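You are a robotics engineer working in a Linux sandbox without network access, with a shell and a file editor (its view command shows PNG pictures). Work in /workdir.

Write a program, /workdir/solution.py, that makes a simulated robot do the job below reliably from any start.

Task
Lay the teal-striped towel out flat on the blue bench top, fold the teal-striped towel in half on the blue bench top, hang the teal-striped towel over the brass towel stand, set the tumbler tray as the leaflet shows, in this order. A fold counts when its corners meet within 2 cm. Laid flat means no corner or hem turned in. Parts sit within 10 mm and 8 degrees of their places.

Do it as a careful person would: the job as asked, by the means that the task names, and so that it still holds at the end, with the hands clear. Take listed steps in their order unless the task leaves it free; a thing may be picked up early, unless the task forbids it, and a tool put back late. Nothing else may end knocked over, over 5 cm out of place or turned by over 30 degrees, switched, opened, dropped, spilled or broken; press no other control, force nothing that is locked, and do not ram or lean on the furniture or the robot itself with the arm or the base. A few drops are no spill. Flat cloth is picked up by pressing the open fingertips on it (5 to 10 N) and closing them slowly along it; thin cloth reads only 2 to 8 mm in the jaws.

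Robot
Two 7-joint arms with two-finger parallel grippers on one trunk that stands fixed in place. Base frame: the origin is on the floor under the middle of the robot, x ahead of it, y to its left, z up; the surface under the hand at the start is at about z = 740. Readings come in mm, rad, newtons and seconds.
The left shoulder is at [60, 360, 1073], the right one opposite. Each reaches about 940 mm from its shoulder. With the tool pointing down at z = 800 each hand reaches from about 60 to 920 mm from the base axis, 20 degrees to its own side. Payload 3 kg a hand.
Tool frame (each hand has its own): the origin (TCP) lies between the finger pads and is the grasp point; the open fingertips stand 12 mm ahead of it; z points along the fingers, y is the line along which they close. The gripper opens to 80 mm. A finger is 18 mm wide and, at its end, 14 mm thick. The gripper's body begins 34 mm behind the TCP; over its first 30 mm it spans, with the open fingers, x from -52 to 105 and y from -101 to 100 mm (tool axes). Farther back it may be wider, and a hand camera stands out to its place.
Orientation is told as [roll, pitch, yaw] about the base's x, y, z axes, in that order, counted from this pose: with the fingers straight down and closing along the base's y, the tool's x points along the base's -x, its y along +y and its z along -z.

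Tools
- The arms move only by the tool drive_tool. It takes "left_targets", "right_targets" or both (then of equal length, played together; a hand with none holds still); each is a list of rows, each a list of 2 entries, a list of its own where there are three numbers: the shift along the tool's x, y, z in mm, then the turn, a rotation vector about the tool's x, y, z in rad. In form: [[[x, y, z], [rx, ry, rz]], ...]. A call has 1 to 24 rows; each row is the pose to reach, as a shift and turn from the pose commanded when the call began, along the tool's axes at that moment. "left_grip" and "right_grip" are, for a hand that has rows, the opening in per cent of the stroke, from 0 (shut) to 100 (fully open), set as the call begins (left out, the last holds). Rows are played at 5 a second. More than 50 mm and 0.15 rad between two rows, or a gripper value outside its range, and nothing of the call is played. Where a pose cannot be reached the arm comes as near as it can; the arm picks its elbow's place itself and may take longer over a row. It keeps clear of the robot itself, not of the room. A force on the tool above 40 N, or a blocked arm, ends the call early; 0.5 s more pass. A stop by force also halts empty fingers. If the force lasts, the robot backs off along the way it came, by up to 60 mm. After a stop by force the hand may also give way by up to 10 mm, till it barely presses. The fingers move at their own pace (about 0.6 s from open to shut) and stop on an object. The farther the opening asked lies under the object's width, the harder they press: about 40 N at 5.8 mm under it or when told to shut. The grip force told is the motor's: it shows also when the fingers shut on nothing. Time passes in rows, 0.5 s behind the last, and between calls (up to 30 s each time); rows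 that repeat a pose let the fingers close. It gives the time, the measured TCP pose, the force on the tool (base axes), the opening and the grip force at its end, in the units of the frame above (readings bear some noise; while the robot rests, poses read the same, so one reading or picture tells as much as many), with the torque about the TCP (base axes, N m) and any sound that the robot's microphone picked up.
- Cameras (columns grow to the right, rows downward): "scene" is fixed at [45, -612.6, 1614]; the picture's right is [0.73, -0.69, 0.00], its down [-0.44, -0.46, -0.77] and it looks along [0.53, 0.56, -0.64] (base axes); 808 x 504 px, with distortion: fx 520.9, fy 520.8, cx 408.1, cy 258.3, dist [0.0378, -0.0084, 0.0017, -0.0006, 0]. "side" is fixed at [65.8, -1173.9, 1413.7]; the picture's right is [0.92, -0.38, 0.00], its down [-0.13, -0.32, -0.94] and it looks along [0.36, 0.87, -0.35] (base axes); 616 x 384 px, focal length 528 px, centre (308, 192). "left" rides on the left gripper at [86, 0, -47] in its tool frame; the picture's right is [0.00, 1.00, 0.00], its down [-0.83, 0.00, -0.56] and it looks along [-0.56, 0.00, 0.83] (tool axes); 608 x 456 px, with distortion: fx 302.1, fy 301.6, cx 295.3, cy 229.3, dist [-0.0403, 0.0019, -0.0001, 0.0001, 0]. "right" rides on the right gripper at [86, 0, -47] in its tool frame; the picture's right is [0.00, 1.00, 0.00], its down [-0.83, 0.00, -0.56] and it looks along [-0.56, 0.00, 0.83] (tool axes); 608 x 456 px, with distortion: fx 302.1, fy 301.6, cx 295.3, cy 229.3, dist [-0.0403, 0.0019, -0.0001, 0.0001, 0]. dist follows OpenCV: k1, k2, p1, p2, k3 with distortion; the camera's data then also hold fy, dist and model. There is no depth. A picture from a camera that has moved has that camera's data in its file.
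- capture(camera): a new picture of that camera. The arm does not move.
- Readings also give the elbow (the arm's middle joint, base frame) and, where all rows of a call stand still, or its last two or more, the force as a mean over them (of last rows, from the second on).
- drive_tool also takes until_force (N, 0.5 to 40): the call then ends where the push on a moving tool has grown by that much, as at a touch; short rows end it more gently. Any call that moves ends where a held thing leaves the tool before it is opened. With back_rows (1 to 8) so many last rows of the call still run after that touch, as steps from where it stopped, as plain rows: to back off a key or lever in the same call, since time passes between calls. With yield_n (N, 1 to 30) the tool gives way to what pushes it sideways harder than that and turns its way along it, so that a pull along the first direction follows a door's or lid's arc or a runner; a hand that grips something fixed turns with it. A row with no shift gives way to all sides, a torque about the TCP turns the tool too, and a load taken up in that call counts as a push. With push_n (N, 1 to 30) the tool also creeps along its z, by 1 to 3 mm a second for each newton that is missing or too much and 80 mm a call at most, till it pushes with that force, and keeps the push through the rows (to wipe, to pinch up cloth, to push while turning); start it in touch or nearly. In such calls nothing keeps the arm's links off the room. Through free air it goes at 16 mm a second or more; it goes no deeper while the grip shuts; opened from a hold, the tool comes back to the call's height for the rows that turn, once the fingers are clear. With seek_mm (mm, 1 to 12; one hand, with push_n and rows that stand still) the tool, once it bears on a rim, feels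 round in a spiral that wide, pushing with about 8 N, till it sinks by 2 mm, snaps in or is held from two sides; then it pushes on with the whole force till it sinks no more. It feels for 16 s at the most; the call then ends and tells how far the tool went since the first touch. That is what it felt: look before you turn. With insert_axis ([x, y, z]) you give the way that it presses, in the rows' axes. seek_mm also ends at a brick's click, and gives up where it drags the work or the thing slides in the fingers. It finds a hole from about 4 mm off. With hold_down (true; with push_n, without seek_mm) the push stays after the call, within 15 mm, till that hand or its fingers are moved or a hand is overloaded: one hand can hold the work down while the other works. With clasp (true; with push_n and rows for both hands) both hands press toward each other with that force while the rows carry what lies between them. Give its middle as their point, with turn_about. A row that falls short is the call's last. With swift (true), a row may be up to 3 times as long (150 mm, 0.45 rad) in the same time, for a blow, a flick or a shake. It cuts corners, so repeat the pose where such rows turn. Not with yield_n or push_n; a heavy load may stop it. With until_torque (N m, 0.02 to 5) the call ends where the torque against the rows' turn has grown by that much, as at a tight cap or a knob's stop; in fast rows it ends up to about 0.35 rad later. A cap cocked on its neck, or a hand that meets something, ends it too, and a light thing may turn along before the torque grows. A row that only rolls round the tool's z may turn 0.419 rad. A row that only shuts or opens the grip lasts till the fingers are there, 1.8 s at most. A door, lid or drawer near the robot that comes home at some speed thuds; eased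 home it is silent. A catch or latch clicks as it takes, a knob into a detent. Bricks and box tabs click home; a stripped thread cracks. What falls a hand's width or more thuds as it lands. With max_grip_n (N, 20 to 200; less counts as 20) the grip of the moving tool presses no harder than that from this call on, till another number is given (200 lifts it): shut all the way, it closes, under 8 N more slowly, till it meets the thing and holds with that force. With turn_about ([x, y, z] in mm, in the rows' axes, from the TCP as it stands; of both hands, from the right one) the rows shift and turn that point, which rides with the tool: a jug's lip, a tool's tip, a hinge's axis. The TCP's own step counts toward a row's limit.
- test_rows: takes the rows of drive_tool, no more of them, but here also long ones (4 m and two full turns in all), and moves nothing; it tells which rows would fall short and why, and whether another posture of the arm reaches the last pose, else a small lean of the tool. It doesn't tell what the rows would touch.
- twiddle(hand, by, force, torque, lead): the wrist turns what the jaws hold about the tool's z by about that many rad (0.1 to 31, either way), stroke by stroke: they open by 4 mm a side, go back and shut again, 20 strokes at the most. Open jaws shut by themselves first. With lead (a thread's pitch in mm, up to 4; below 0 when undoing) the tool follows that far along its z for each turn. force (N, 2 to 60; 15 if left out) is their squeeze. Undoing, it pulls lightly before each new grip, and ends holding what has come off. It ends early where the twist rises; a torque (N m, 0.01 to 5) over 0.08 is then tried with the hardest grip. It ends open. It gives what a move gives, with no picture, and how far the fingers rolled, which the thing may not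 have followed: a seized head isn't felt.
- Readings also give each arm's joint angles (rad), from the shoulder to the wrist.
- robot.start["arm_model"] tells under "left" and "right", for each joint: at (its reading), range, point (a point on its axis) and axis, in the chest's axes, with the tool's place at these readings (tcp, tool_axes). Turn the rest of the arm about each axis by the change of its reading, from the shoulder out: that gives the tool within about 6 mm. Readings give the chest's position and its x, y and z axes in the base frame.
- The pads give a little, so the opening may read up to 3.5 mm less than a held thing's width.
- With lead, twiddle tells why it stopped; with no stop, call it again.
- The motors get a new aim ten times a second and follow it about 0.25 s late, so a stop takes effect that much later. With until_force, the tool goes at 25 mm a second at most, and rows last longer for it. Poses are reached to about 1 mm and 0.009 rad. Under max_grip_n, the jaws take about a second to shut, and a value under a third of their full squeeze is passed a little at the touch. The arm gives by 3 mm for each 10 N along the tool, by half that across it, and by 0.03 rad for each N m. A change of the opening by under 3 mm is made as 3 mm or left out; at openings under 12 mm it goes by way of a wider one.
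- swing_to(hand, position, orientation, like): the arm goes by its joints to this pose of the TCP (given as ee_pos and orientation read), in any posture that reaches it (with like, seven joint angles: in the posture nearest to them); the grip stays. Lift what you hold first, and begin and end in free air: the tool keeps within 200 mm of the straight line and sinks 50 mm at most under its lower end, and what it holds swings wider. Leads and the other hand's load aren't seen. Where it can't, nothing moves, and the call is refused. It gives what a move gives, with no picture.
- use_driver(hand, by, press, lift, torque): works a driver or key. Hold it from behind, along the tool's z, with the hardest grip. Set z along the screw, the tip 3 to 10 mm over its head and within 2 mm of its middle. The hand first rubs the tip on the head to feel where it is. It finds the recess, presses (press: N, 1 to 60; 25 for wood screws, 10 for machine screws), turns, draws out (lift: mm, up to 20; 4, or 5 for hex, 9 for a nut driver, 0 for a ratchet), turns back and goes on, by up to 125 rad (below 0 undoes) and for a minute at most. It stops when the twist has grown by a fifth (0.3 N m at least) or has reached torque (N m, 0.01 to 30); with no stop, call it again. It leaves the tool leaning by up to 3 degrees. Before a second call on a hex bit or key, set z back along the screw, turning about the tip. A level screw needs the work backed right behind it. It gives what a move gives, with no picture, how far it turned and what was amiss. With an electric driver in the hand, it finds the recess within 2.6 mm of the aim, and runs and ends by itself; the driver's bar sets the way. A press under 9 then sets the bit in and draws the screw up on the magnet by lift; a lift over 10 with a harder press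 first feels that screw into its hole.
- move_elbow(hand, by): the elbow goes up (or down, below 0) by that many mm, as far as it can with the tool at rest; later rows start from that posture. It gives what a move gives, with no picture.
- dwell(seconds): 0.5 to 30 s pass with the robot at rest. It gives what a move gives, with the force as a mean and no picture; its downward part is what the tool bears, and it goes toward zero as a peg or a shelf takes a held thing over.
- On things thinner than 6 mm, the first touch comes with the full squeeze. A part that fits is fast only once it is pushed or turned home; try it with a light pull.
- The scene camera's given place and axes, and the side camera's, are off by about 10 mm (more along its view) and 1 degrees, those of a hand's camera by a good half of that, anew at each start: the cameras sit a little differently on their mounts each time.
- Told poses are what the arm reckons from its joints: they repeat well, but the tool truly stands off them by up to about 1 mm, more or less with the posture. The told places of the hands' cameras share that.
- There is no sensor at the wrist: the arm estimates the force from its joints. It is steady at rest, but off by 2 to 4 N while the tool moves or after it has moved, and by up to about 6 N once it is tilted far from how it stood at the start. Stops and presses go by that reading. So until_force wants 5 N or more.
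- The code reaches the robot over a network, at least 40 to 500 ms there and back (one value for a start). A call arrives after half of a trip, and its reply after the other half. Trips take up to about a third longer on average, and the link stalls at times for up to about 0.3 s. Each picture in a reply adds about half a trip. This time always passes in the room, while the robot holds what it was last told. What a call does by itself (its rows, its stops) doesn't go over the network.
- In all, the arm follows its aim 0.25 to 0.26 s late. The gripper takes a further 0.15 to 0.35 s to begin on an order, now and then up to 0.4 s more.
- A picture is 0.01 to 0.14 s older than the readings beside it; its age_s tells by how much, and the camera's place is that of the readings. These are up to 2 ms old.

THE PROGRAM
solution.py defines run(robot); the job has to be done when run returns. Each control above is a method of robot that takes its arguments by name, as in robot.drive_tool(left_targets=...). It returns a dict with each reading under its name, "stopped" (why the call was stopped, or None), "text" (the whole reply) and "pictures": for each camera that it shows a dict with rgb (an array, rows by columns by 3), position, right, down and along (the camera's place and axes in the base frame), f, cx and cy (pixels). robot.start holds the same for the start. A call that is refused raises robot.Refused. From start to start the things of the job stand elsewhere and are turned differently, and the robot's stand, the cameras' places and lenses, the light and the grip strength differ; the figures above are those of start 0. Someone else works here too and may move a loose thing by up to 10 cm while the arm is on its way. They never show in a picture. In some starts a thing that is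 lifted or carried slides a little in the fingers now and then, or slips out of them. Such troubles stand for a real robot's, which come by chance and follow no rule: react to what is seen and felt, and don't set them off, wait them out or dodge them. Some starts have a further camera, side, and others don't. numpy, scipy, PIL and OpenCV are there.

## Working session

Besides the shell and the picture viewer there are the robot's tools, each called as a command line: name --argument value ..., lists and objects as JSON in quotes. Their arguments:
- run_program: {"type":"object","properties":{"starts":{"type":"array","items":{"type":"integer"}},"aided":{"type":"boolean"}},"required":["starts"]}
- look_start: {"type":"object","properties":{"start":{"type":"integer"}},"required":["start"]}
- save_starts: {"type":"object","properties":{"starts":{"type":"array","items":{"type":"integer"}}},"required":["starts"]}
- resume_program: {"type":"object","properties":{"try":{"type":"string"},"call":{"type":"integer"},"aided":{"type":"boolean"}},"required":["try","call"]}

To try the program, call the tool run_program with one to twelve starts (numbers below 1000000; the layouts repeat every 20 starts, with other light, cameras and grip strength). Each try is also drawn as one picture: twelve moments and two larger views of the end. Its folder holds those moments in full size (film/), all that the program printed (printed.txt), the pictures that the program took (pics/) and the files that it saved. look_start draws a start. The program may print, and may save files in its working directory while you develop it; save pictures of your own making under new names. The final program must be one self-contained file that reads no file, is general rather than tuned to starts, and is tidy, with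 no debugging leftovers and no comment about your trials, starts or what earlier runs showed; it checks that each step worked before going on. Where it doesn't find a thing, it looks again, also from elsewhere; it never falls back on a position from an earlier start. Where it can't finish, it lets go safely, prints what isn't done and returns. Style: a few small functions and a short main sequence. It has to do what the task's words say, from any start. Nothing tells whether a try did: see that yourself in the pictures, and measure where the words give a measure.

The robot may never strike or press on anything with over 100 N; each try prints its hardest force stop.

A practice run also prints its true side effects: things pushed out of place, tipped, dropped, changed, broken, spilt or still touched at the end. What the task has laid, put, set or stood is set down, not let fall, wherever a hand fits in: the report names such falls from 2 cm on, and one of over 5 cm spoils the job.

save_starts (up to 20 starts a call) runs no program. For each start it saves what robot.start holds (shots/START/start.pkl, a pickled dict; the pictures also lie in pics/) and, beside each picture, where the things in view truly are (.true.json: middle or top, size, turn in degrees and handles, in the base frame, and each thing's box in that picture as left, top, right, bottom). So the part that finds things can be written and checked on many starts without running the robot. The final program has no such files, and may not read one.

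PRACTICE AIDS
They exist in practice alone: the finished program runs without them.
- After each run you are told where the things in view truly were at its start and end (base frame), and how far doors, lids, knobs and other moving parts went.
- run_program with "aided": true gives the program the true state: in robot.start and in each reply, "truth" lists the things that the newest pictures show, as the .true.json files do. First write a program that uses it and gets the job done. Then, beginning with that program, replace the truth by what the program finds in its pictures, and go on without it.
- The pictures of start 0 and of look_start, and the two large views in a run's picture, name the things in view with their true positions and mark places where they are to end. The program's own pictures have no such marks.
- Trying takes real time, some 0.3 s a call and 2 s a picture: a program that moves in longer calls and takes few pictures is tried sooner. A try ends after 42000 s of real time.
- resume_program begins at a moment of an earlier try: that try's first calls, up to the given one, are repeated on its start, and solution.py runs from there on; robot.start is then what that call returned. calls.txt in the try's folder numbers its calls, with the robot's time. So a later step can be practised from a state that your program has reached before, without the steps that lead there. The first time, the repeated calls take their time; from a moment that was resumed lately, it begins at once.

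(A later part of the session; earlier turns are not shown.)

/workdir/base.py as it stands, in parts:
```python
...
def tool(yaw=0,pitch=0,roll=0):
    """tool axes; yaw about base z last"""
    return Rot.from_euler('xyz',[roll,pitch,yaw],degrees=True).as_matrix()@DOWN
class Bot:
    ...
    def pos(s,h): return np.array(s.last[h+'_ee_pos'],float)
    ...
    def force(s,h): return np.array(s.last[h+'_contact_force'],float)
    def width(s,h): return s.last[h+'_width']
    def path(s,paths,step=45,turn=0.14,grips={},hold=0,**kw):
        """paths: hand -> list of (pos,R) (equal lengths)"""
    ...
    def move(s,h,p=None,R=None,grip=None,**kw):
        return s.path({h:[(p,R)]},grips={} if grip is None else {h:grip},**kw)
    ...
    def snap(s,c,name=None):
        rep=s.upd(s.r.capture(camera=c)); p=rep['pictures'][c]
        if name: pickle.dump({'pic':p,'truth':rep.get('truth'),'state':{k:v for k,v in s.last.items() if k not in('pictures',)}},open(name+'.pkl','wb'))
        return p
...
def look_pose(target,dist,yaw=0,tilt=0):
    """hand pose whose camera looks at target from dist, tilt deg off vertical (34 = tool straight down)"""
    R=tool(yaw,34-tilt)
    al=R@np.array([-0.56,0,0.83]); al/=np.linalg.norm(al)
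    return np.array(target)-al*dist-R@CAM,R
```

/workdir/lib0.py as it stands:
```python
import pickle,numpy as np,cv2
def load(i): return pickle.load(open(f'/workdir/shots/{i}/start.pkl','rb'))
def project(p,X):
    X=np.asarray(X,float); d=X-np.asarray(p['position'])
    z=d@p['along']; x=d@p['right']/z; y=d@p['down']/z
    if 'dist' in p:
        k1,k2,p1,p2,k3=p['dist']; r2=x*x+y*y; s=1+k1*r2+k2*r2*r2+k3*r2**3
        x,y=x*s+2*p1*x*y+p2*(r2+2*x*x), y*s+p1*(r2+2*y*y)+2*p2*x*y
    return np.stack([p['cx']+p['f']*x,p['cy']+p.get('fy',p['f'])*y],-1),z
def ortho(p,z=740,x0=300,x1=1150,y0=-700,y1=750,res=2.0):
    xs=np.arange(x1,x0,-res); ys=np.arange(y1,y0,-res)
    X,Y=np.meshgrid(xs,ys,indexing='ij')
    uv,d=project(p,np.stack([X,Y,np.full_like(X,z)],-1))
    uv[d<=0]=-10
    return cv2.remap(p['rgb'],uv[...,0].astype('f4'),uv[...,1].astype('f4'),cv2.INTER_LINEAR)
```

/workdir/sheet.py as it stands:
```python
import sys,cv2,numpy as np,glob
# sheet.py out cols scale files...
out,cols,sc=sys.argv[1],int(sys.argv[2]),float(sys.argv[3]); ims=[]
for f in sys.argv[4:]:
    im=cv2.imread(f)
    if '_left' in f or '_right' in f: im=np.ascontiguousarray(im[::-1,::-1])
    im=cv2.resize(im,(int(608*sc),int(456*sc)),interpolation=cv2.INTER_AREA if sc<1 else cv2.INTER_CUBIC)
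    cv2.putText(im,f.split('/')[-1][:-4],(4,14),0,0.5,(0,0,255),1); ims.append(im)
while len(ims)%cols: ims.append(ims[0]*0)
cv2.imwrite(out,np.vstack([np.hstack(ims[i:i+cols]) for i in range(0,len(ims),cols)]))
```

View /workdir/tmp/o.png

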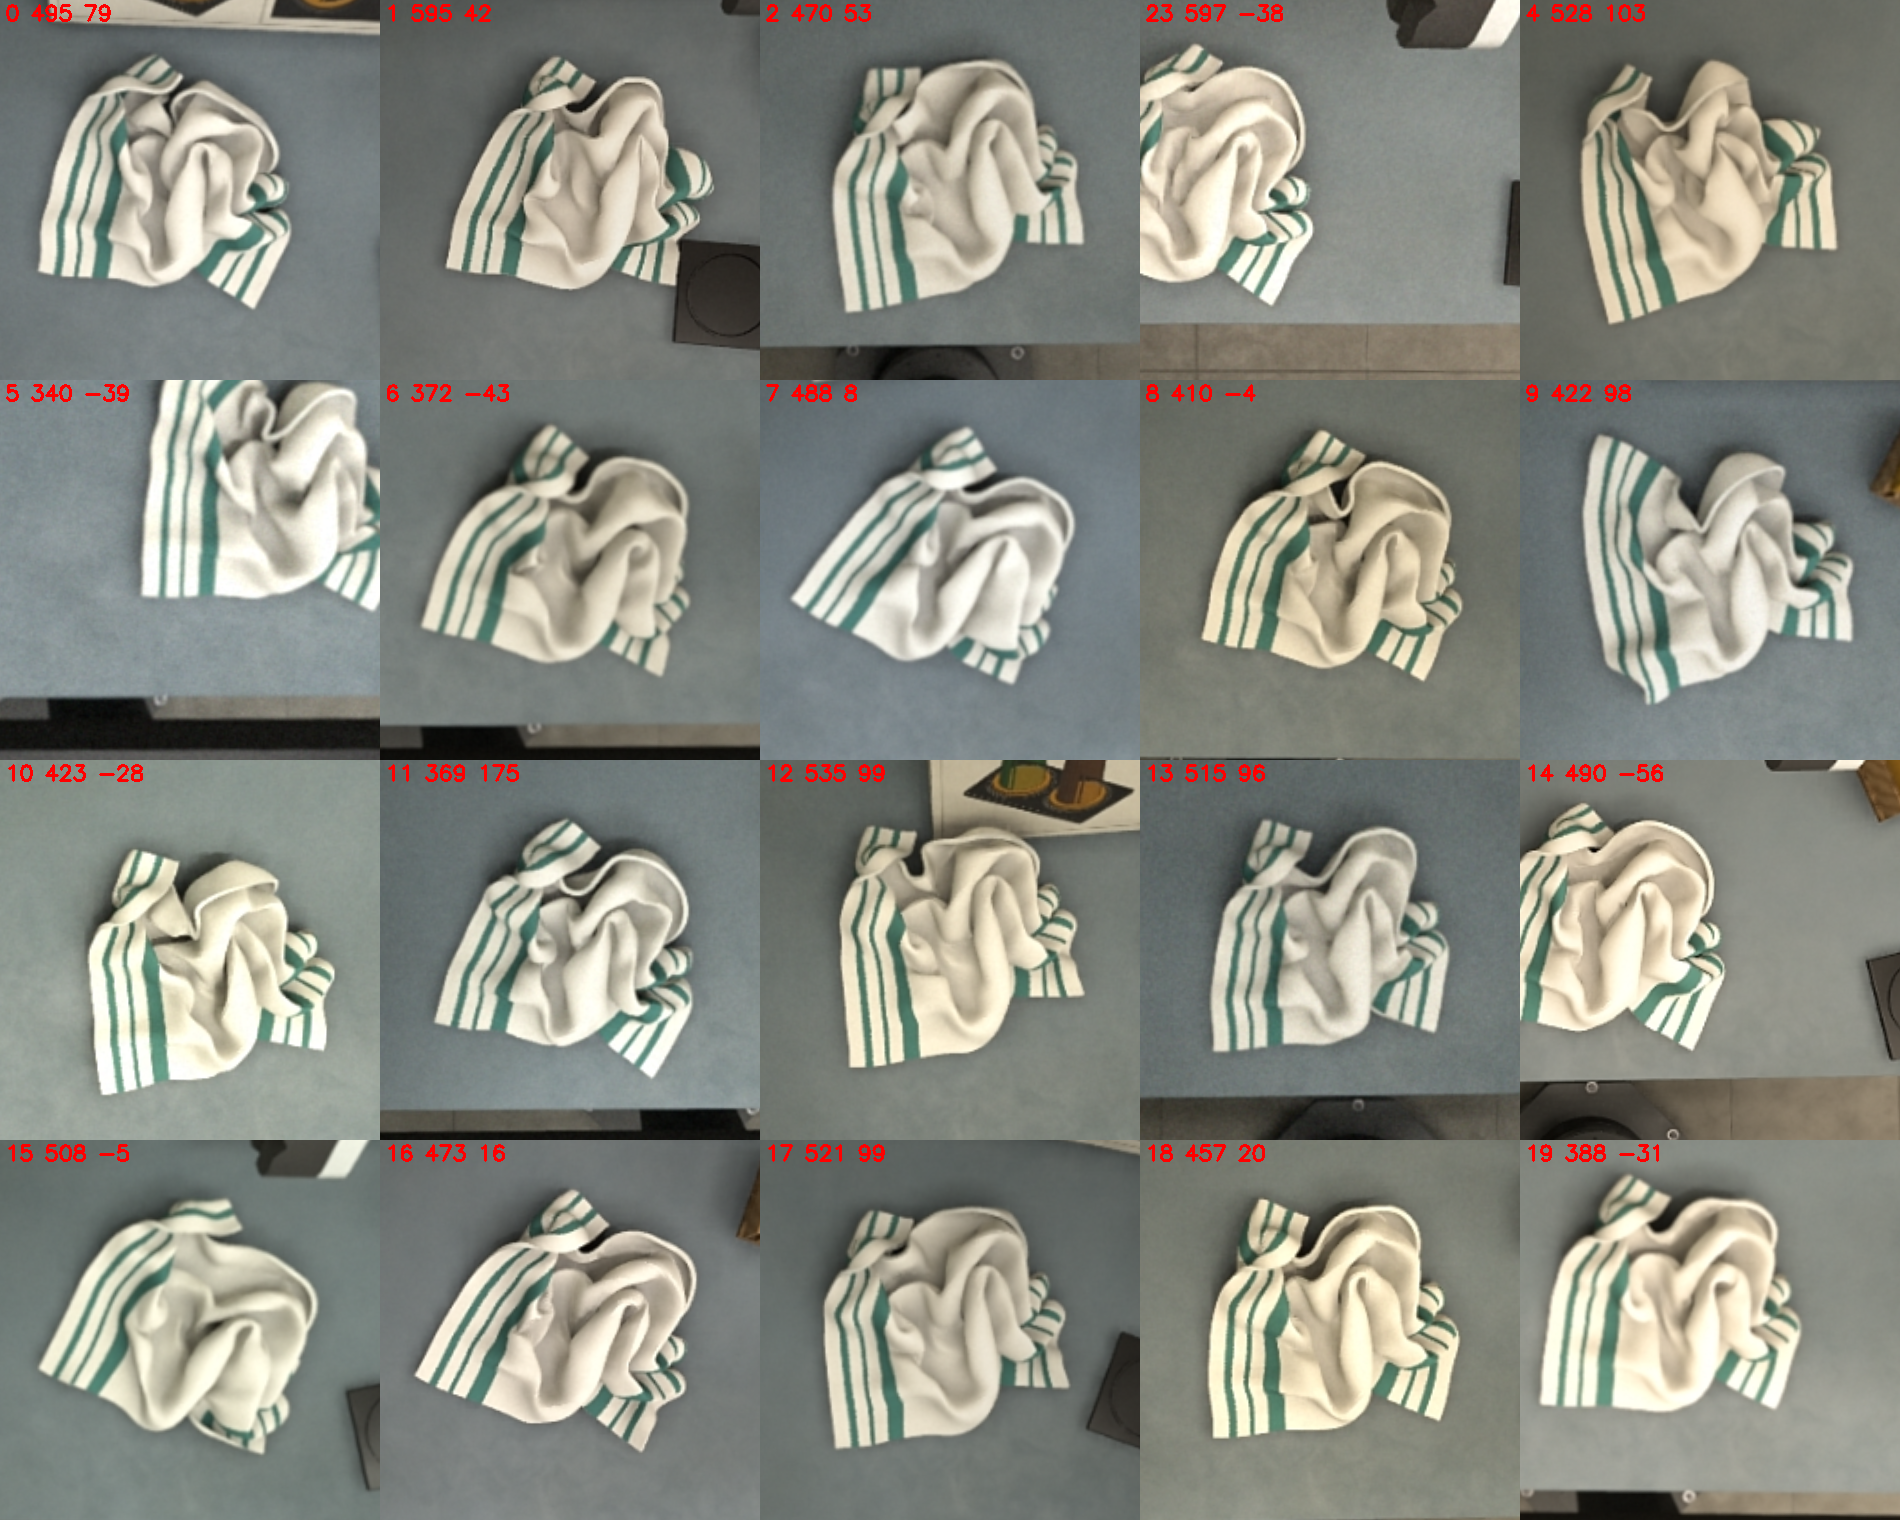

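```bash
cd /workdir; cat >> base.py <<'E'
def towel_truth(b):
    for t in b.last.get('truth') or []:
        if 'towel' in t['name'] and 'own_corners' in t: return t
def st(b,h,tag=''):
    print(tag,h,b.pos(h),'F',b.force(h),'w',b.width(h),b.last[h+'_gripper_force'],'t',b.last['time_s'])
def pinch(b,h,xy,yaw,opening=44,zt=740,press=7,shut=0):
    R=tool(yaw)
    b.move(h,[xy[0],xy[1],zt+60],R,grip=opening); b.move(h,[xy[0],xy[1],zt+24],R); st(b,h,'above')
    b.move(h,[xy[0],xy[1],zt+5],R,until_force=5,step=4); st(b,h,'touch')
    b.move(h,hold=2,push_n=press); st(b,h,'press')
    b.move(h,grip=shut,hold=7,push_n=press,max_grip_n=60); st(b,h,'shut')
E
cat > t1.py <<'E'
def run(robot):
    b=Bot(robot)
    b.path({'left':[([556,222,900],tool(-100))],'right':[([520,-60,900],tool(60))]})
    pinch(b,'left',[560,224],-100)
    b.snap('left')
    b.move('right',[514,26,880],tool(50))
    pinch(b,'right',[514,26],50,opening=36)
    b.snap('right')
    pl,pr=b.pos('left'),b.pos('right')
    b.path({'left':[(pl+[0,0,60],None)],'right':[(pr+[0,0,60],None)]},step=20); st(b,'left'); st(b,'right')
    b.snap('left');b.snap('right')
    b.path({'left':[([600,260,1100],tool(-90))],'right':[([600,-60,1100],tool(90))]},step=30); st(b,'left'); st(b,'right')
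    b.snap('side'); print(towel_truth(b))
    for k in range(4):
        b.path({'left':[([600,280+20*k,1100],tool(-90))],'right':[([600,-80-20*k,1100],tool(90))]},step=10,hold=2); st(b,'left'); st(b,'right')
        b.snap('side'); print(towel_truth(b))
        if abs(b.force('left')[1]-b.force('right')[1])>12: break
    b.snap('left');b.snap('right');b.snap('scene')
E
cat base.py t1.py > solution.py
```

```text
(no output)
```

run_program --starts '[3]' --aided true

```text
start 3: the program ran to its end; ended at 44 s after 30 calls; force stops 0; side effects: service towel is still touched; picture: runs/007_start3/film.png
truly, at the start (base frame, mm): teal-striped towel middle [614.0, 87.0, 760.0], its own corners [[484.0, 23.0, 743.0], [598.0, 62.0, 743.0], [721.0, 75.0, 762.0], [536.0, 245.0, 744.0]], 33% lying open; blue bench top top [815.0, 20.0, 740.0], turned -90.0 degrees; tumbler tray middle [548.0, -314.0, 744.0], turned 85.0 degrees; round mat middle [838.0, -199.0, 784.0], turned -18.0 degrees; tooth glass middle [678.0, -288.0, 783.0], turned -87.0 degrees; round mat middle [824.0, -241.0, 784.0], turned -18.0 degrees; tooth glass middle [719.0, -385.0, 783.0], turned -122.0 degrees
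truly, at the end (base frame, mm): teal-striped towel middle [602.0, 103.0, 986.0], its own corners [[586.0, -148.0, 1089.0], [601.0, -115.0, 843.0], [600.0, 340.0, 848.0], [588.0, 338.0, 1075.0]], 11% lying open; blue bench top top [815.0, 20.0, 740.0], turned -90.0 degrees; tumbler tray middle [548.0, -314.0, 744.0], turned 85.0 degrees; round mat middle [838.0, -199.0, 784.0], turned -18.0 degrees; tooth glass middle [678.0, -288.0, 783.0], turned -87.0 degrees; round mat middle [824.0, -241.0, 784.0], turned -18.0 degrees; tooth glass middle [719.0, -385.0, 783.0], turned -122.0 degrees; coaster rack middle [833.0, -220.0, 757.0], turned -108.0 degrees
[-1.9 -2.3  6.1] w 35.7 0.0 t 23.5
shut right [515.2  25.5 756.6] F [-0.7 -1.5  6.8] w 4.9 15.6 t 26.9
 left [560.  223.7 815.8] F [1.2 1.4 1.2] w 4.2 23.7 t 29.3
 right [514.8  25.2 813.5] F [ 0.1 -2.7  0.4] w 4.9 15.4 t 29.3
 left [ 599.7  260.4 1100.4] F [ 0.1 -0.7  0.2] w 4.2 24.3 t 33.2
 right [ 601.9  -59.6 1099.1] F [ 0.1 -1.3  0. ] w 4.6 15.2 t 33.2
{'name': 'teal-striped towel', 'centre': [596.0, 102.0, 948.0], 'corners': [[599.0, -104.0, 885.0], [598.0, 279.0, 1068.0], [528.0, 322.0, 862.0], [580.0, -101.0, 849.0]], 'top_z': 1098.0, 'own_corners': [[595.0, -83.0, 1087.0], [595.0, -107.0, 848.0], [528.0, 322.0, 862.0], [587.0, 266.0, 1075.0]], 'lies_open': 0.27}
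 left [ 600.4  280.1 1099.3] F [ 0.4 -0.6  1.9] w 4.2 23.9 t 35.5
 right [ 600.   -80.6 1099.7] F [-0.7 -0.8 -1. ] w 4.6 15.3 t 35.5
{'name': 'teal-striped towel', 'centre': [603.0, 101.0, 954.0], 'corners': [[589.0, 333.0, 865.0], [580.0, 337.0, 849.0], [593.0, -104.0, 1088.0], [613.0, -112.0, 846.0]], 'top_z': 1099.0, 'own_corners': [[593.0, -104.0, 1088.0], [613.0, -112.0, 846.0], [580.0, 337.0, 849.0], [588.0, 286.0, 1074.0]], 'lies_open': 0.25}
 left [ 599.4  299.7 1100.4] F [1.5 0.  1. ] w 4.2 23.9 t 37.5
 right [ 599.6  -99.5 1100.6] F [-0.4 -1.7 -0.6] w 4.6 15.5 t 37.5
{'name': 'teal-striped towel', 'centre': [601.0, 100.0, 963.0], 'corners': [[614.0, -119.0, 881.0], [598.0, 334.0, 864.0], [590.0, 339.0, 847.0], [592.0, -123.0, 1088.0]], 'top_z': 1099.0, 'own_corners': [[592.0, -123.0, 1088.0], [615.0, -118.0, 844.0], [590.0, 339.0, 847.0], [587.0, 306.0, 1075.0]], 'lies_open': 0.23}
 left [ 600.3  319.3 1100.1] F [ 2.  -2.5  0.7] w 4.2 23.9 t 39.8
 right [ 600.7 -119.1 1099.3] F [-2.   1.3  0.4] w 4.6 15.1 t 39.8
{'name': 'teal-striped towel', 'centre': [602.0, 101.0, 976.0], 'corners': [[624.0, -120.0, 1059.0], [617.0, 336.0, 863.0], [597.0, 334.0, 1049.0], [590.0, -140.0, 1089.0]], 'top_z': 1098.0, 'own_corners': [[590.0, -140.0, 1089.0], [619.0, -121.0, 841.0], [611.0, 339.0, 846.0], [588.0, 325.0, 1075.0]], 'lies_open': 0.15}
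 left [ 599.9  331.5 1100.3] F [  0.6 -20.8   1. ] w 4.2 23.9 t 42.1
 right [ 597.9 -132.4 1101.1] F [-0.7 20.1 -0.1] w 4.6 14.7 t 42.1
{'name': 'teal-striped towel', 'centre': [604.0, 103.0, 986.0], 'corners': [[614.0, -137.0, 1076.0], [613.0, 338.0, 865.0], [588.0, 338.0, 1075.0], [586.0, -148.0, 1089.0]], 'top_z': 1100.0, 'own_corners': [[586.0, -148.0, 1089.0], [603.0, -115.0, 843.0], [606.0, 340.0, 848.0], [588.0, 338.0, 1075.0]], 'lies_open': 0.11}
```

```bash
cd /workdir; head -12 runs/007_start3/printed.txt | cut -c1-200; ls runs/007_start3/pics/*.png | tail -n +5; python3 sheet.py tmp/a.png 3 0.9 $(ls runs/007_start3/pics/*.png | tail -n +5 | sed -n '1,5p;9,12p')
```

```text
above left [560.2 224.4 764.5] F [-0.1  1.7  2.3] w 44.1 0.1 t 5.9
stopped stopped in row 4 (left hand): the force on the tool changed by as much as was asked; the commanded pose now lies on the row's line, as far along as the tool got
touch left [560.3 224.4 756.5] F [0.9 1.5 1.6] w 44.1 0.1 t 7.6
press left [560.2 224.  755.7] F [-0.4  2.1  6.7] w 44.1 0.1 t 9.0
shut left [560.4 223.5 755.9] F [1.4 1.  7. ] w 8.4 5.0 t 16.2
above right [514.1  26.  764.8] F [ 0.6 -2.9 -0.1] w 35.7 0.0 t 20.6
stopped stopped in row 4 (right hand): the force on the tool changed by as much as was asked; the commanded pose now lies on the row's line, as far along as the tool got
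touch right [514.2  25.7 757.7] F [-0.3 -1.9  2.4] w 35.7 0.1 t 22.1
press right [514.3  25.4 756.9] F [-1.9 -2.3  6.1] w 35.7 0.0 t 23.5
shut right [515.2  25.5 756.6] F [-0.7 -1.5  6.8] w 4.9 15.6 t 26.9
 left [560.  223.7 815.8] F [1.2 1.4 1.2] w 4.2 23.7 t 29.3
 right [514.8  25.2 813.5] F [ 0.1 -2.7  0.4] w 4.9 15.4 t 29.3
runs/007_start3/pics/009_left.png
runs/007_start3/pics/017_right.png
runs/007_start3/pics/020_left.png
runs/007_start3/pics/021_right.png
runs/007_start3/pics/024_side.png
runs/007_start3/pics/026_side.png
runs/007_start3/pics/028_side.png
runs/007_start3/pics/031_side.png
runs/007_start3/pics/033_side.png
runs/007_start3/pics/034_left.png
runs/007_start3/pics/035_right.png
runs/007_start3/pics/036_scene.png
```

View /workdir/tmp/a.png

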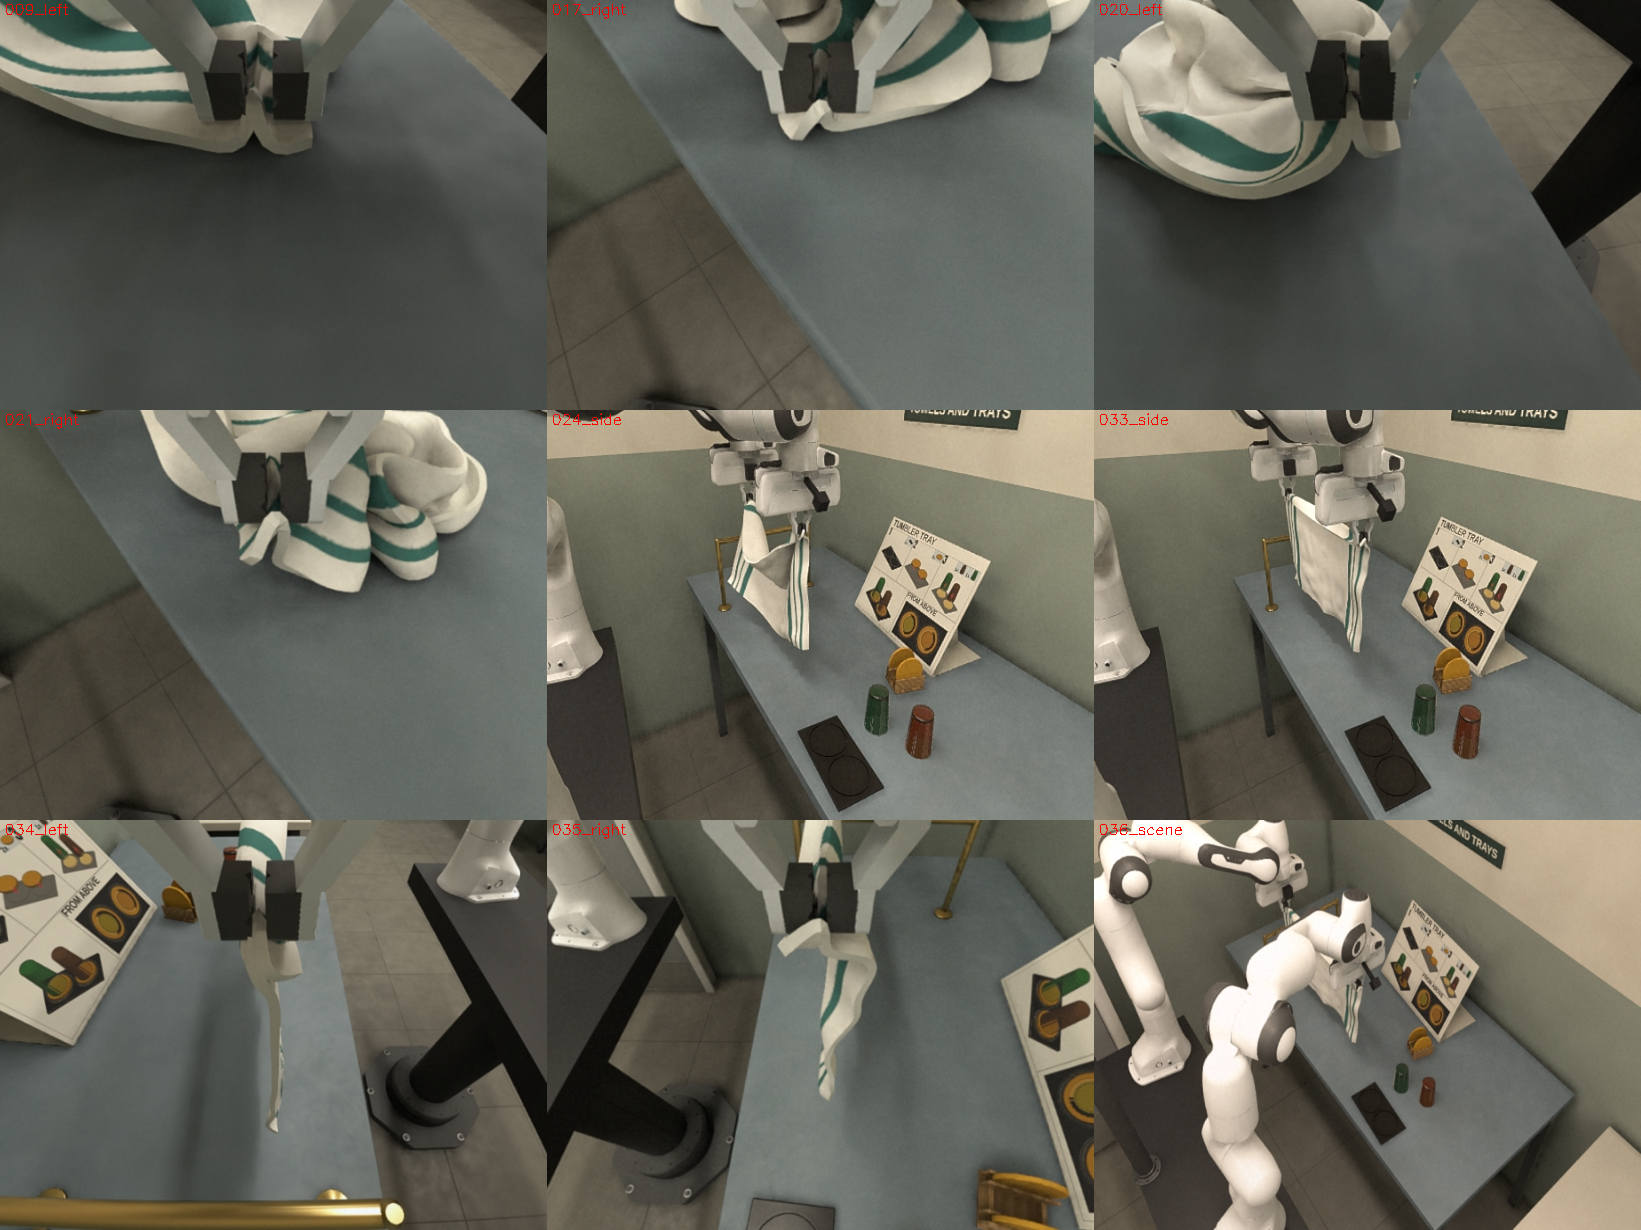

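```bash
cd /workdir; python3 -c "
from lib0 import *
import glob
ims=[]
for i in list(range(3))+[23]+list(range(4,20)):
    d=glob.glob(f'runs/00[56]_start{i}')[0]
    l=ortho(pickle.load(open(d+'/a.pkl','rb'))['pic'],740,150,1000,-620,600,2.5)
    r=ortho(pickle.load(open(d+'/b.pkl','rb'))['pic'],740,150,1000,-620,600,2.5)
    n=int(720/2.5); im=r.copy(); im[:,:n]=l[:,:n]
    for y in range(-600,600,100): 
      for x in range(200,1000,100): cv2.circle(im,(int((600-y)/2.5),int((1000-x)/2.5)),2 if (y==0 or x==500) else 1,(255,255,0),-1)
    cv2.putText(im,str(i),(5,20),0,0.7,(255,0,0),2); ims.append(im)
cv2.imwrite('tmp/o.png',np.vstack([np.hstack(ims[k*4:k*4+4]) for k in range(5)])[...,::-1])
"
```

```text
(no output)
```

View /workdir/tmp/o.png

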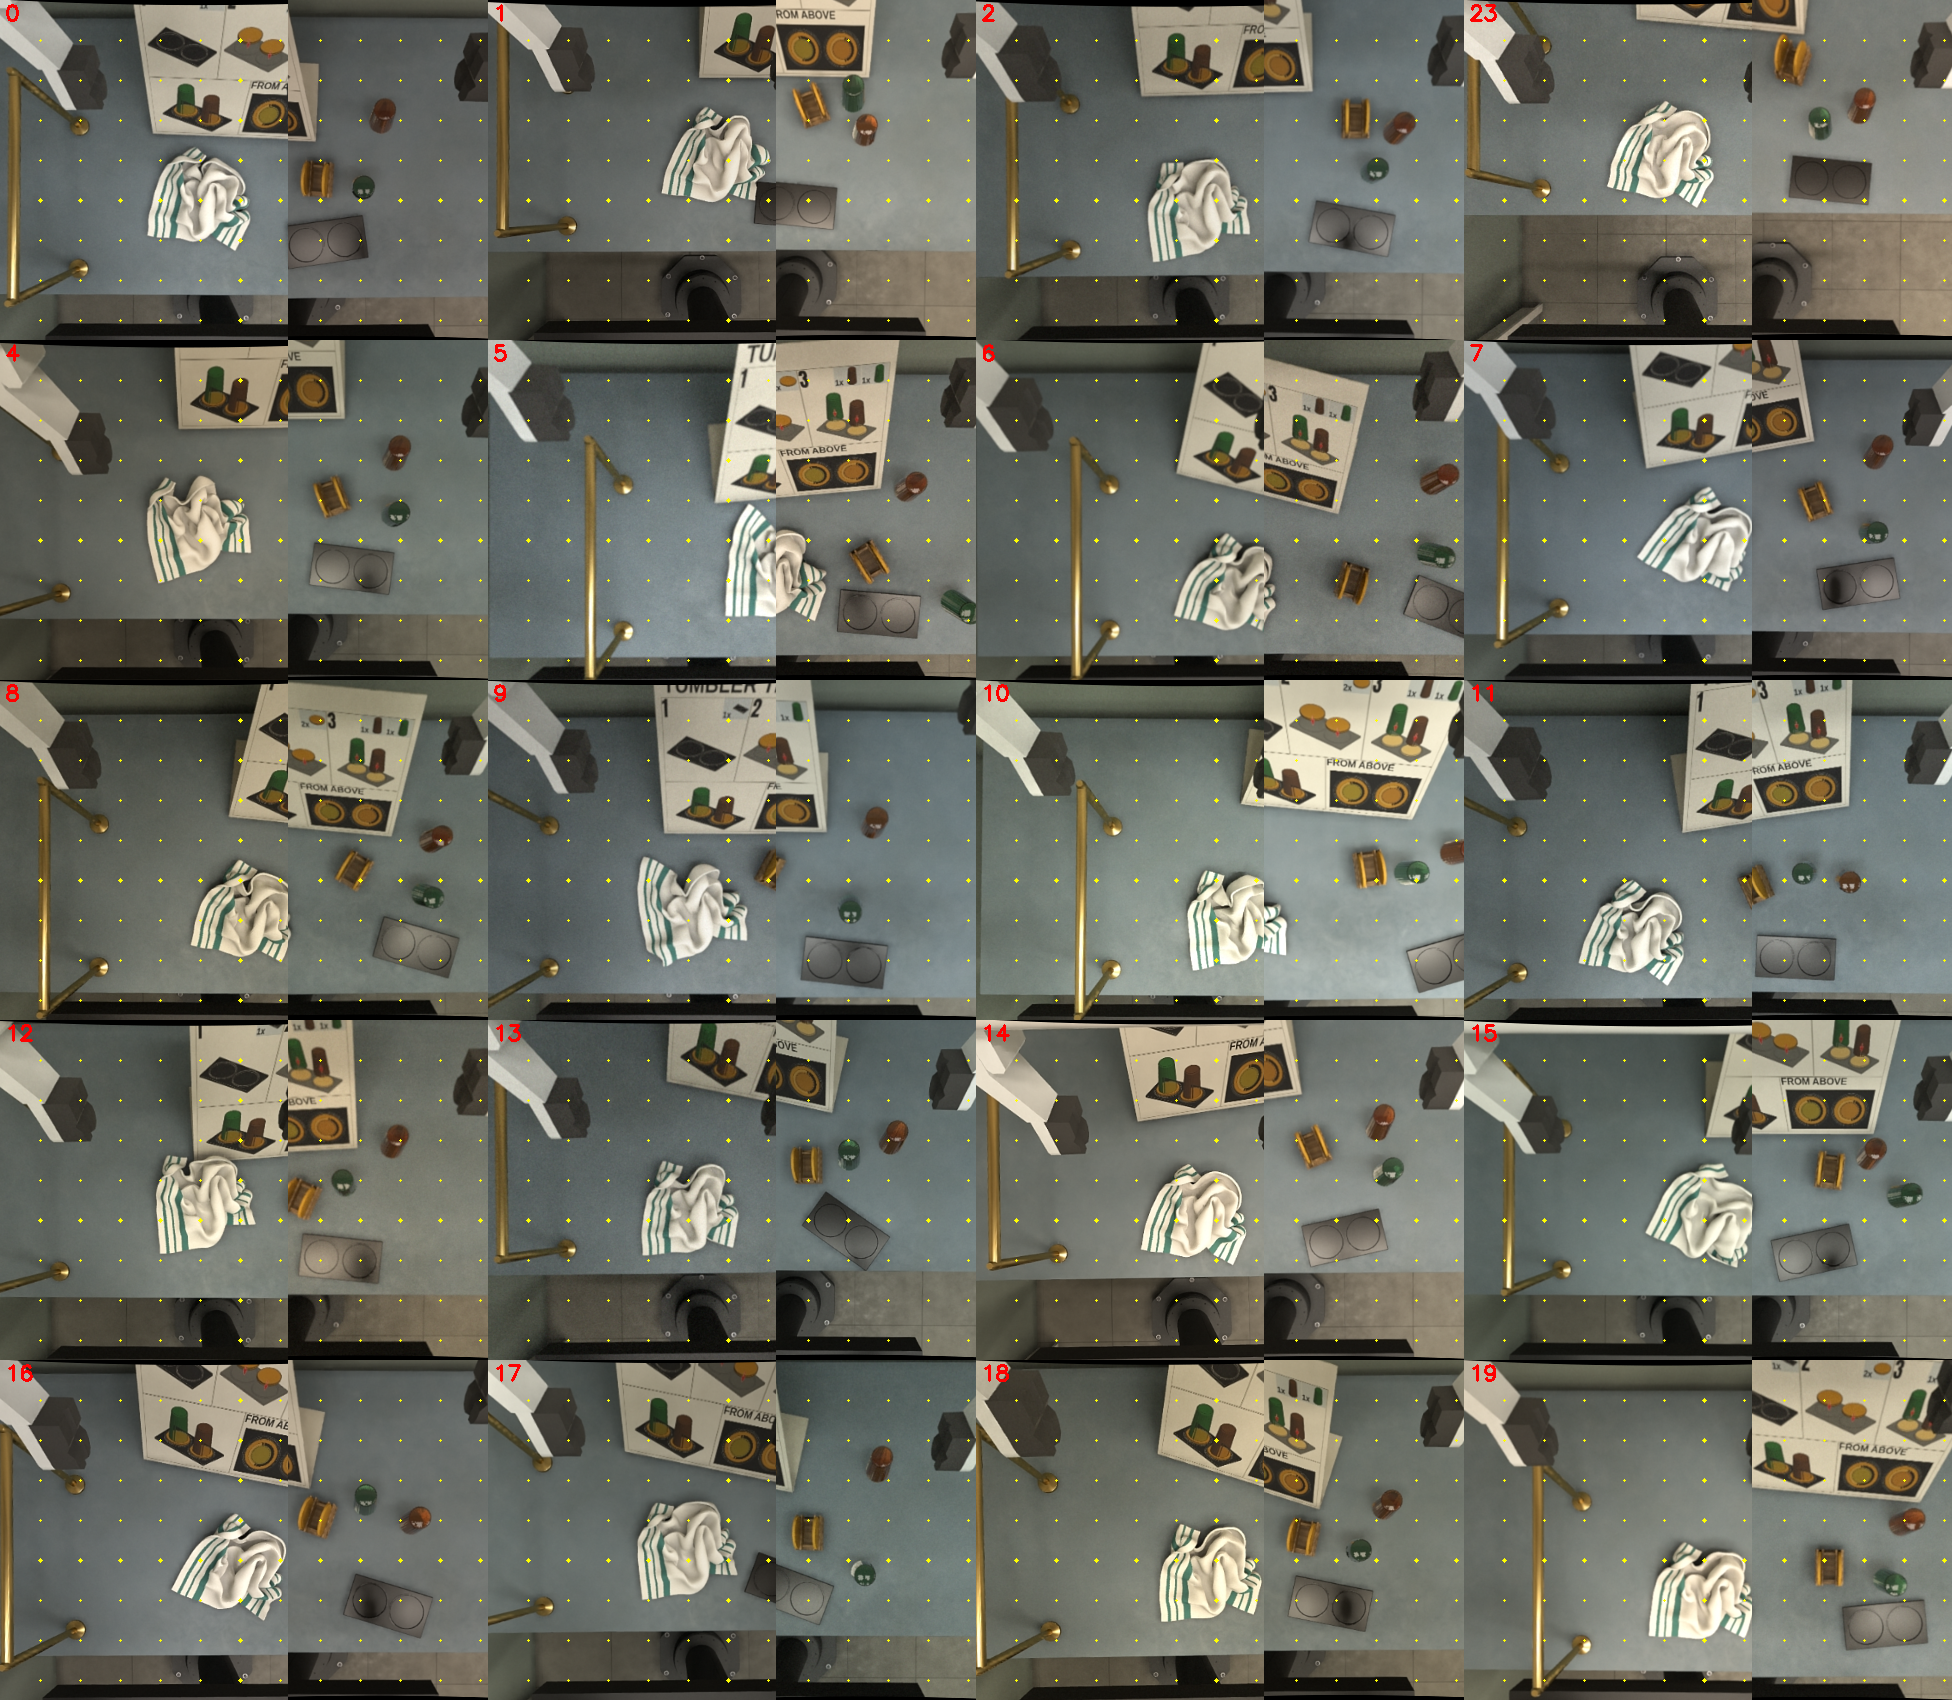

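```bash
cd /workdir; tail -12 runs/007_start3/calls.txt; cat > t1.py <<'E'
def both(b,x,z,yc=100,sep=438,Rl=None,Rr=None):
    return ([x,yc+sep/2,z],Rl),([x,yc-sep/2,z],Rr)
def go(b,pts,**kw):
    return b.path({'left':[p[0] for p in pts],'right':[p[1] for p in pts]},**kw)
def run(robot):
    b=Bot(robot)
    yc=40
    go(b,[both(b,800,1100,yc),both(b,800,1010,yc)],step=30,hold=2); st(b,'left'); st(b,'right')
    go(b,[both(b,760,985,yc),both(b,650,880,yc)],step=20); b.snap('side')
    go(b,[both(b,540,785,yc),both(b,515,775,yc)],step=20); b.snap('left'); b.snap('right')
    go(b,[both(b,522,757,yc)],step=10); st(b,'left'); st(b,'right'); b.snap('left'); b.snap('right')
    go(b,[both(b,522,757,yc)],grips={'left':40,'right':34},hold=3); b.snap('left'); b.snap('right')
    go(b,[both(b,522,850,yc)],step=30)
    b.path({'left':[look_pose([640,100,740],450,0,5)],'right':[([500,-350,1100],tool(0))]},grips={'left':80})
    b.snap('left','a'); print(towel_truth(b))
E
cat base.py t1.py > solution.py
```

```text
19 33.5 s capture
20 35.5 s drive_tool
21 35.8 s capture
22 37.5 s drive_tool
23 37.8 s capture
24 39.8 s drive_tool
25 40.1 s capture
26 42.1 s drive_tool
27 42.4 s capture
28 42.9 s capture
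29 43.3 s capture
30 43.8 s capture
```

resume_program --try "runs/007_start3" --call 25 --aided true

```text
start 3: the program ran to its end; ended at 61 s after 15 calls; force stops 0; side effects: none; picture: runs/008_start3/film.png
truly, at the start (base frame, mm): teal-striped towel middle [614.0, 87.0, 760.0], its own corners [[484.0, 23.0, 743.0], [598.0, 62.0, 743.0], [721.0, 75.0, 762.0], [536.0, 245.0, 744.0]], 33% lying open; blue bench top top [815.0, 20.0, 740.0], turned -90.0 degrees; tumbler tray middle [548.0, -314.0, 744.0], turned 85.0 degrees; round mat middle [838.0, -199.0, 784.0], turned -18.0 degrees; tooth glass middle [678.0, -288.0, 783.0], turned -87.0 degrees; round mat middle [824.0, -241.0, 784.0], turned -18.0 degrees; tooth glass middle [719.0, -385.0, 783.0], turned -122.0 degrees
truly, at the end (base frame, mm): teal-striped towel middle [622.0, 42.0, 744.0], its own corners [[486.0, -198.0, 743.0], [761.0, -192.0, 748.0], [759.0, 285.0, 743.0], [474.0, 265.0, 744.0]], 97% lying open; blue bench top top [815.0, 20.0, 740.0], turned -90.0 degrees; tumbler tray middle [548.0, -314.0, 744.0], turned 85.0 degrees; round mat middle [838.0, -199.0, 784.0], turned -18.0 degrees; tooth glass middle [678.0, -288.0, 783.0], turned -87.0 degrees; round mat middle [824.0, -241.0, 784.0], turned -18.0 degrees; tooth glass middle [719.0, -385.0, 783.0], turned -122.0 degrees
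 left [ 801.3  258.3 1010.4] F [ 0.5 -1.9  3.7] w 4.2 24.3 t 43.5
 right [ 800.5 -180.8 1010.9] F [-0.9  2.   0.2] w 4.6 15.0 t 43.5
 left [521.7 259.3 758.1] F [-1.5 -0.9  5.8] w 4.2 23.9 t 51.9
 right [ 522.  -179.4  757.6] F [-1.5  2.2  2.8] w 4.6 15.1 t 51.9
{'name': 'teal-striped towel', 'centre': [622.0, 42.0, 744.0], 'corners': [[761.0, -192.0, 748.0], [759.0, 285.0, 743.0], [474.0, 265.0, 744.0], [486.0, -198.0, 743.0]], 'top_z': 760.0, 'own_corners': [[486.0, -198.0, 743.0], [761.0, -192.0, 748.0], [759.0, 285.0, 743.0], [474.0, 265.0, 744.0]], 'lies_open': 0.97}
```

```bash
cd /workdir; cat runs/008_start3/calls.txt | tail -16; python3 sheet.py tmp/a.png 4 0.75 $(ls runs/008_start3/pics/*.png | tail -n 8)
```

```text
25 40.1 s capture
26 43.5 s drive_tool
27 46.5 s drive_tool
28 46.9 s capture
29 49.8 s drive_tool
30 50.1 s capture
31 50.6 s capture
32 51.9 s drive_tool
33 52.2 s capture
34 52.7 s capture
35 54.4 s drive_tool
36 54.7 s capture
37 55.3 s capture
38 57.0 s drive_tool
39 60.5 s drive_tool
40 60.8 s capture
```

View /workdir/tmp/a.png

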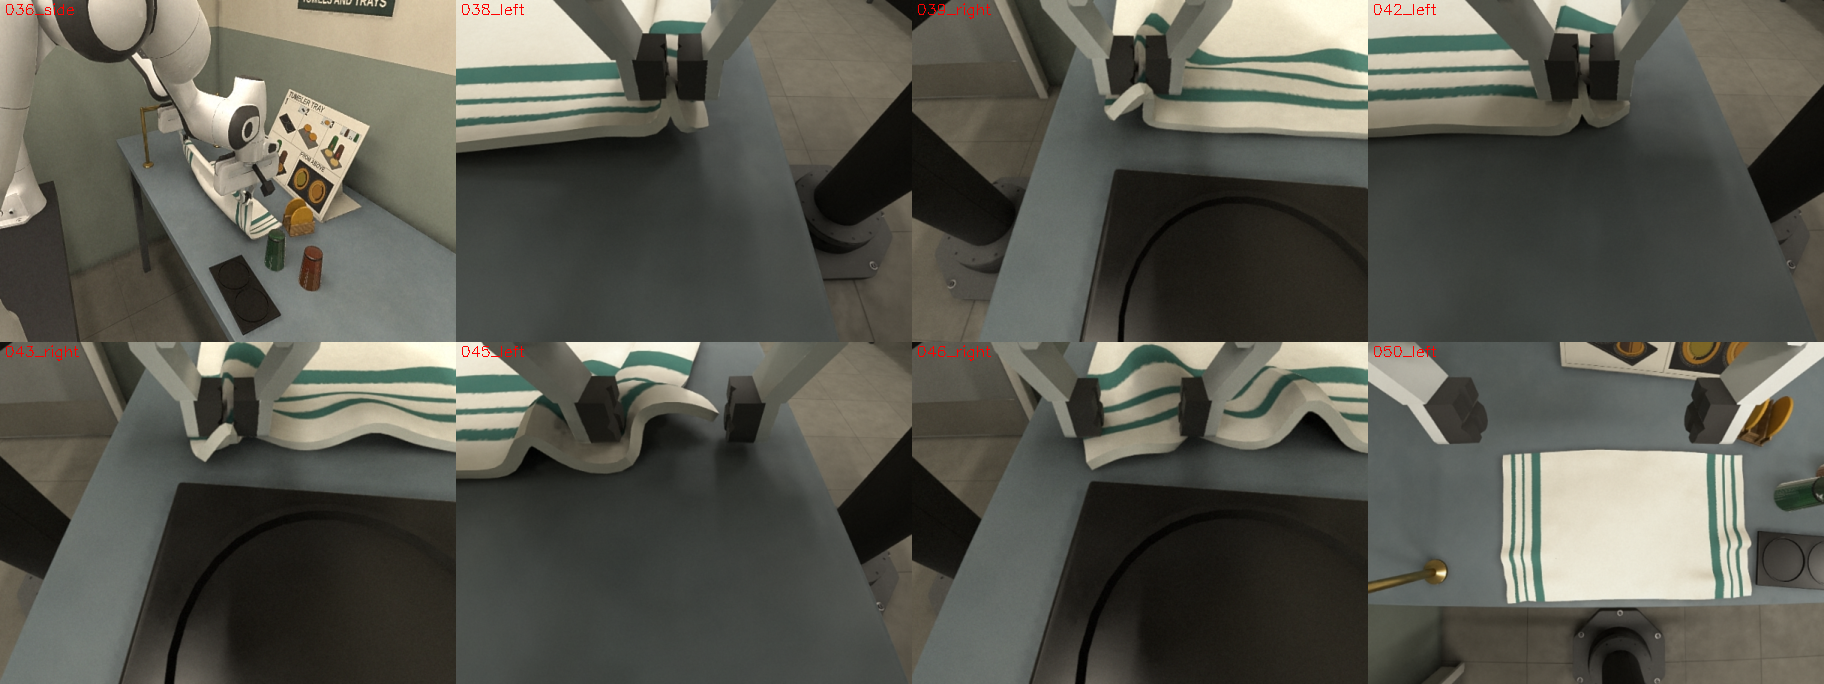

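```bash
cd /workdir; cat >> lib0.py <<'E'
def ray(p,uv):
    uv=np.asarray(uv,float).reshape(-1,1,2)
    K=np.array([[p['f'],0,p['cx']],[0,p.get('fy',p['f']),p['cy']],[0,0,1]])
    xy=cv2.undistortPoints(uv,K,np.asarray(p.get('dist',np.zeros(5)),float)).reshape(-1,2)
    d=xy[:,:1]*p['right']+xy[:,1:]*p['down']+p['along']
    return d/np.linalg.norm(d,axis=1,keepdims=True)
def hit(p,uv,z=740):
    d=ray(p,uv); return p['position']+d*((z-p['position'][2])/d[:,2:])
def tri(obs):
    A=np.zeros((3,3));b=np.zeros(3)
    for p,uv in obs:
        d=ray(p,uv)[0]; M=np.eye(3)-np.outer(d,d); A+=M; b+=M@p['position']
    return np.linalg.solve(A,b)
def pic(f):
    import json
    p={k:(np.array(v) if isinstance(v,list) else v) for k,v in json.load(open(f[:-4]+'.json')).items()}
    p['rgb']=np.ascontiguousarray(cv2.imread(f)[...,::-1]); return p
def grid(im,x1,y1,res,step=50):
    im=im.copy()
    for x in range(int(x1//step*step),int(x1-im.shape[0]*res),-step):
        r=int(round((x1-x)/res)); cv2.putText(im,str(x),(0,r+4),0,0.35,(255,255,0))
        for y in range(int(y1//step*step),int(y1-im.shape[1]*res),-step):
            c=int(round((y1-y)/res)); cv2.circle(im,(c,r),1,(255,0,0),-1)
            if x==int(x1//step*step): cv2.putText(im,str(y),(c-10,22),0,0.35,(255,255,0))
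    return im
E
python3 -c "
from lib0 import *
p=pic('runs/008_start3/pics/050_left.png')
a=grid(ortho(p,744,440,840,-260,460,0.8),840,460,0.8)
p=pic('runs/004_start3/pics/005_right.png')
b=grid(ortho(p,748,470,630,-430,-200,0.32),630,-200,0.32,20)
cv2.imwrite('tmp/a.png',np.hstack([a[:500],b[:500]])[...,::-1])
A=load(1)['pictures']
cv2.imwrite('tmp/b.png',np.hstack([cv2.resize(A[c]['rgb'],None,fx=1.5,fy=1.5) for c in ['left','right']])[...,::-1])
"
```

```text
(no output)
```

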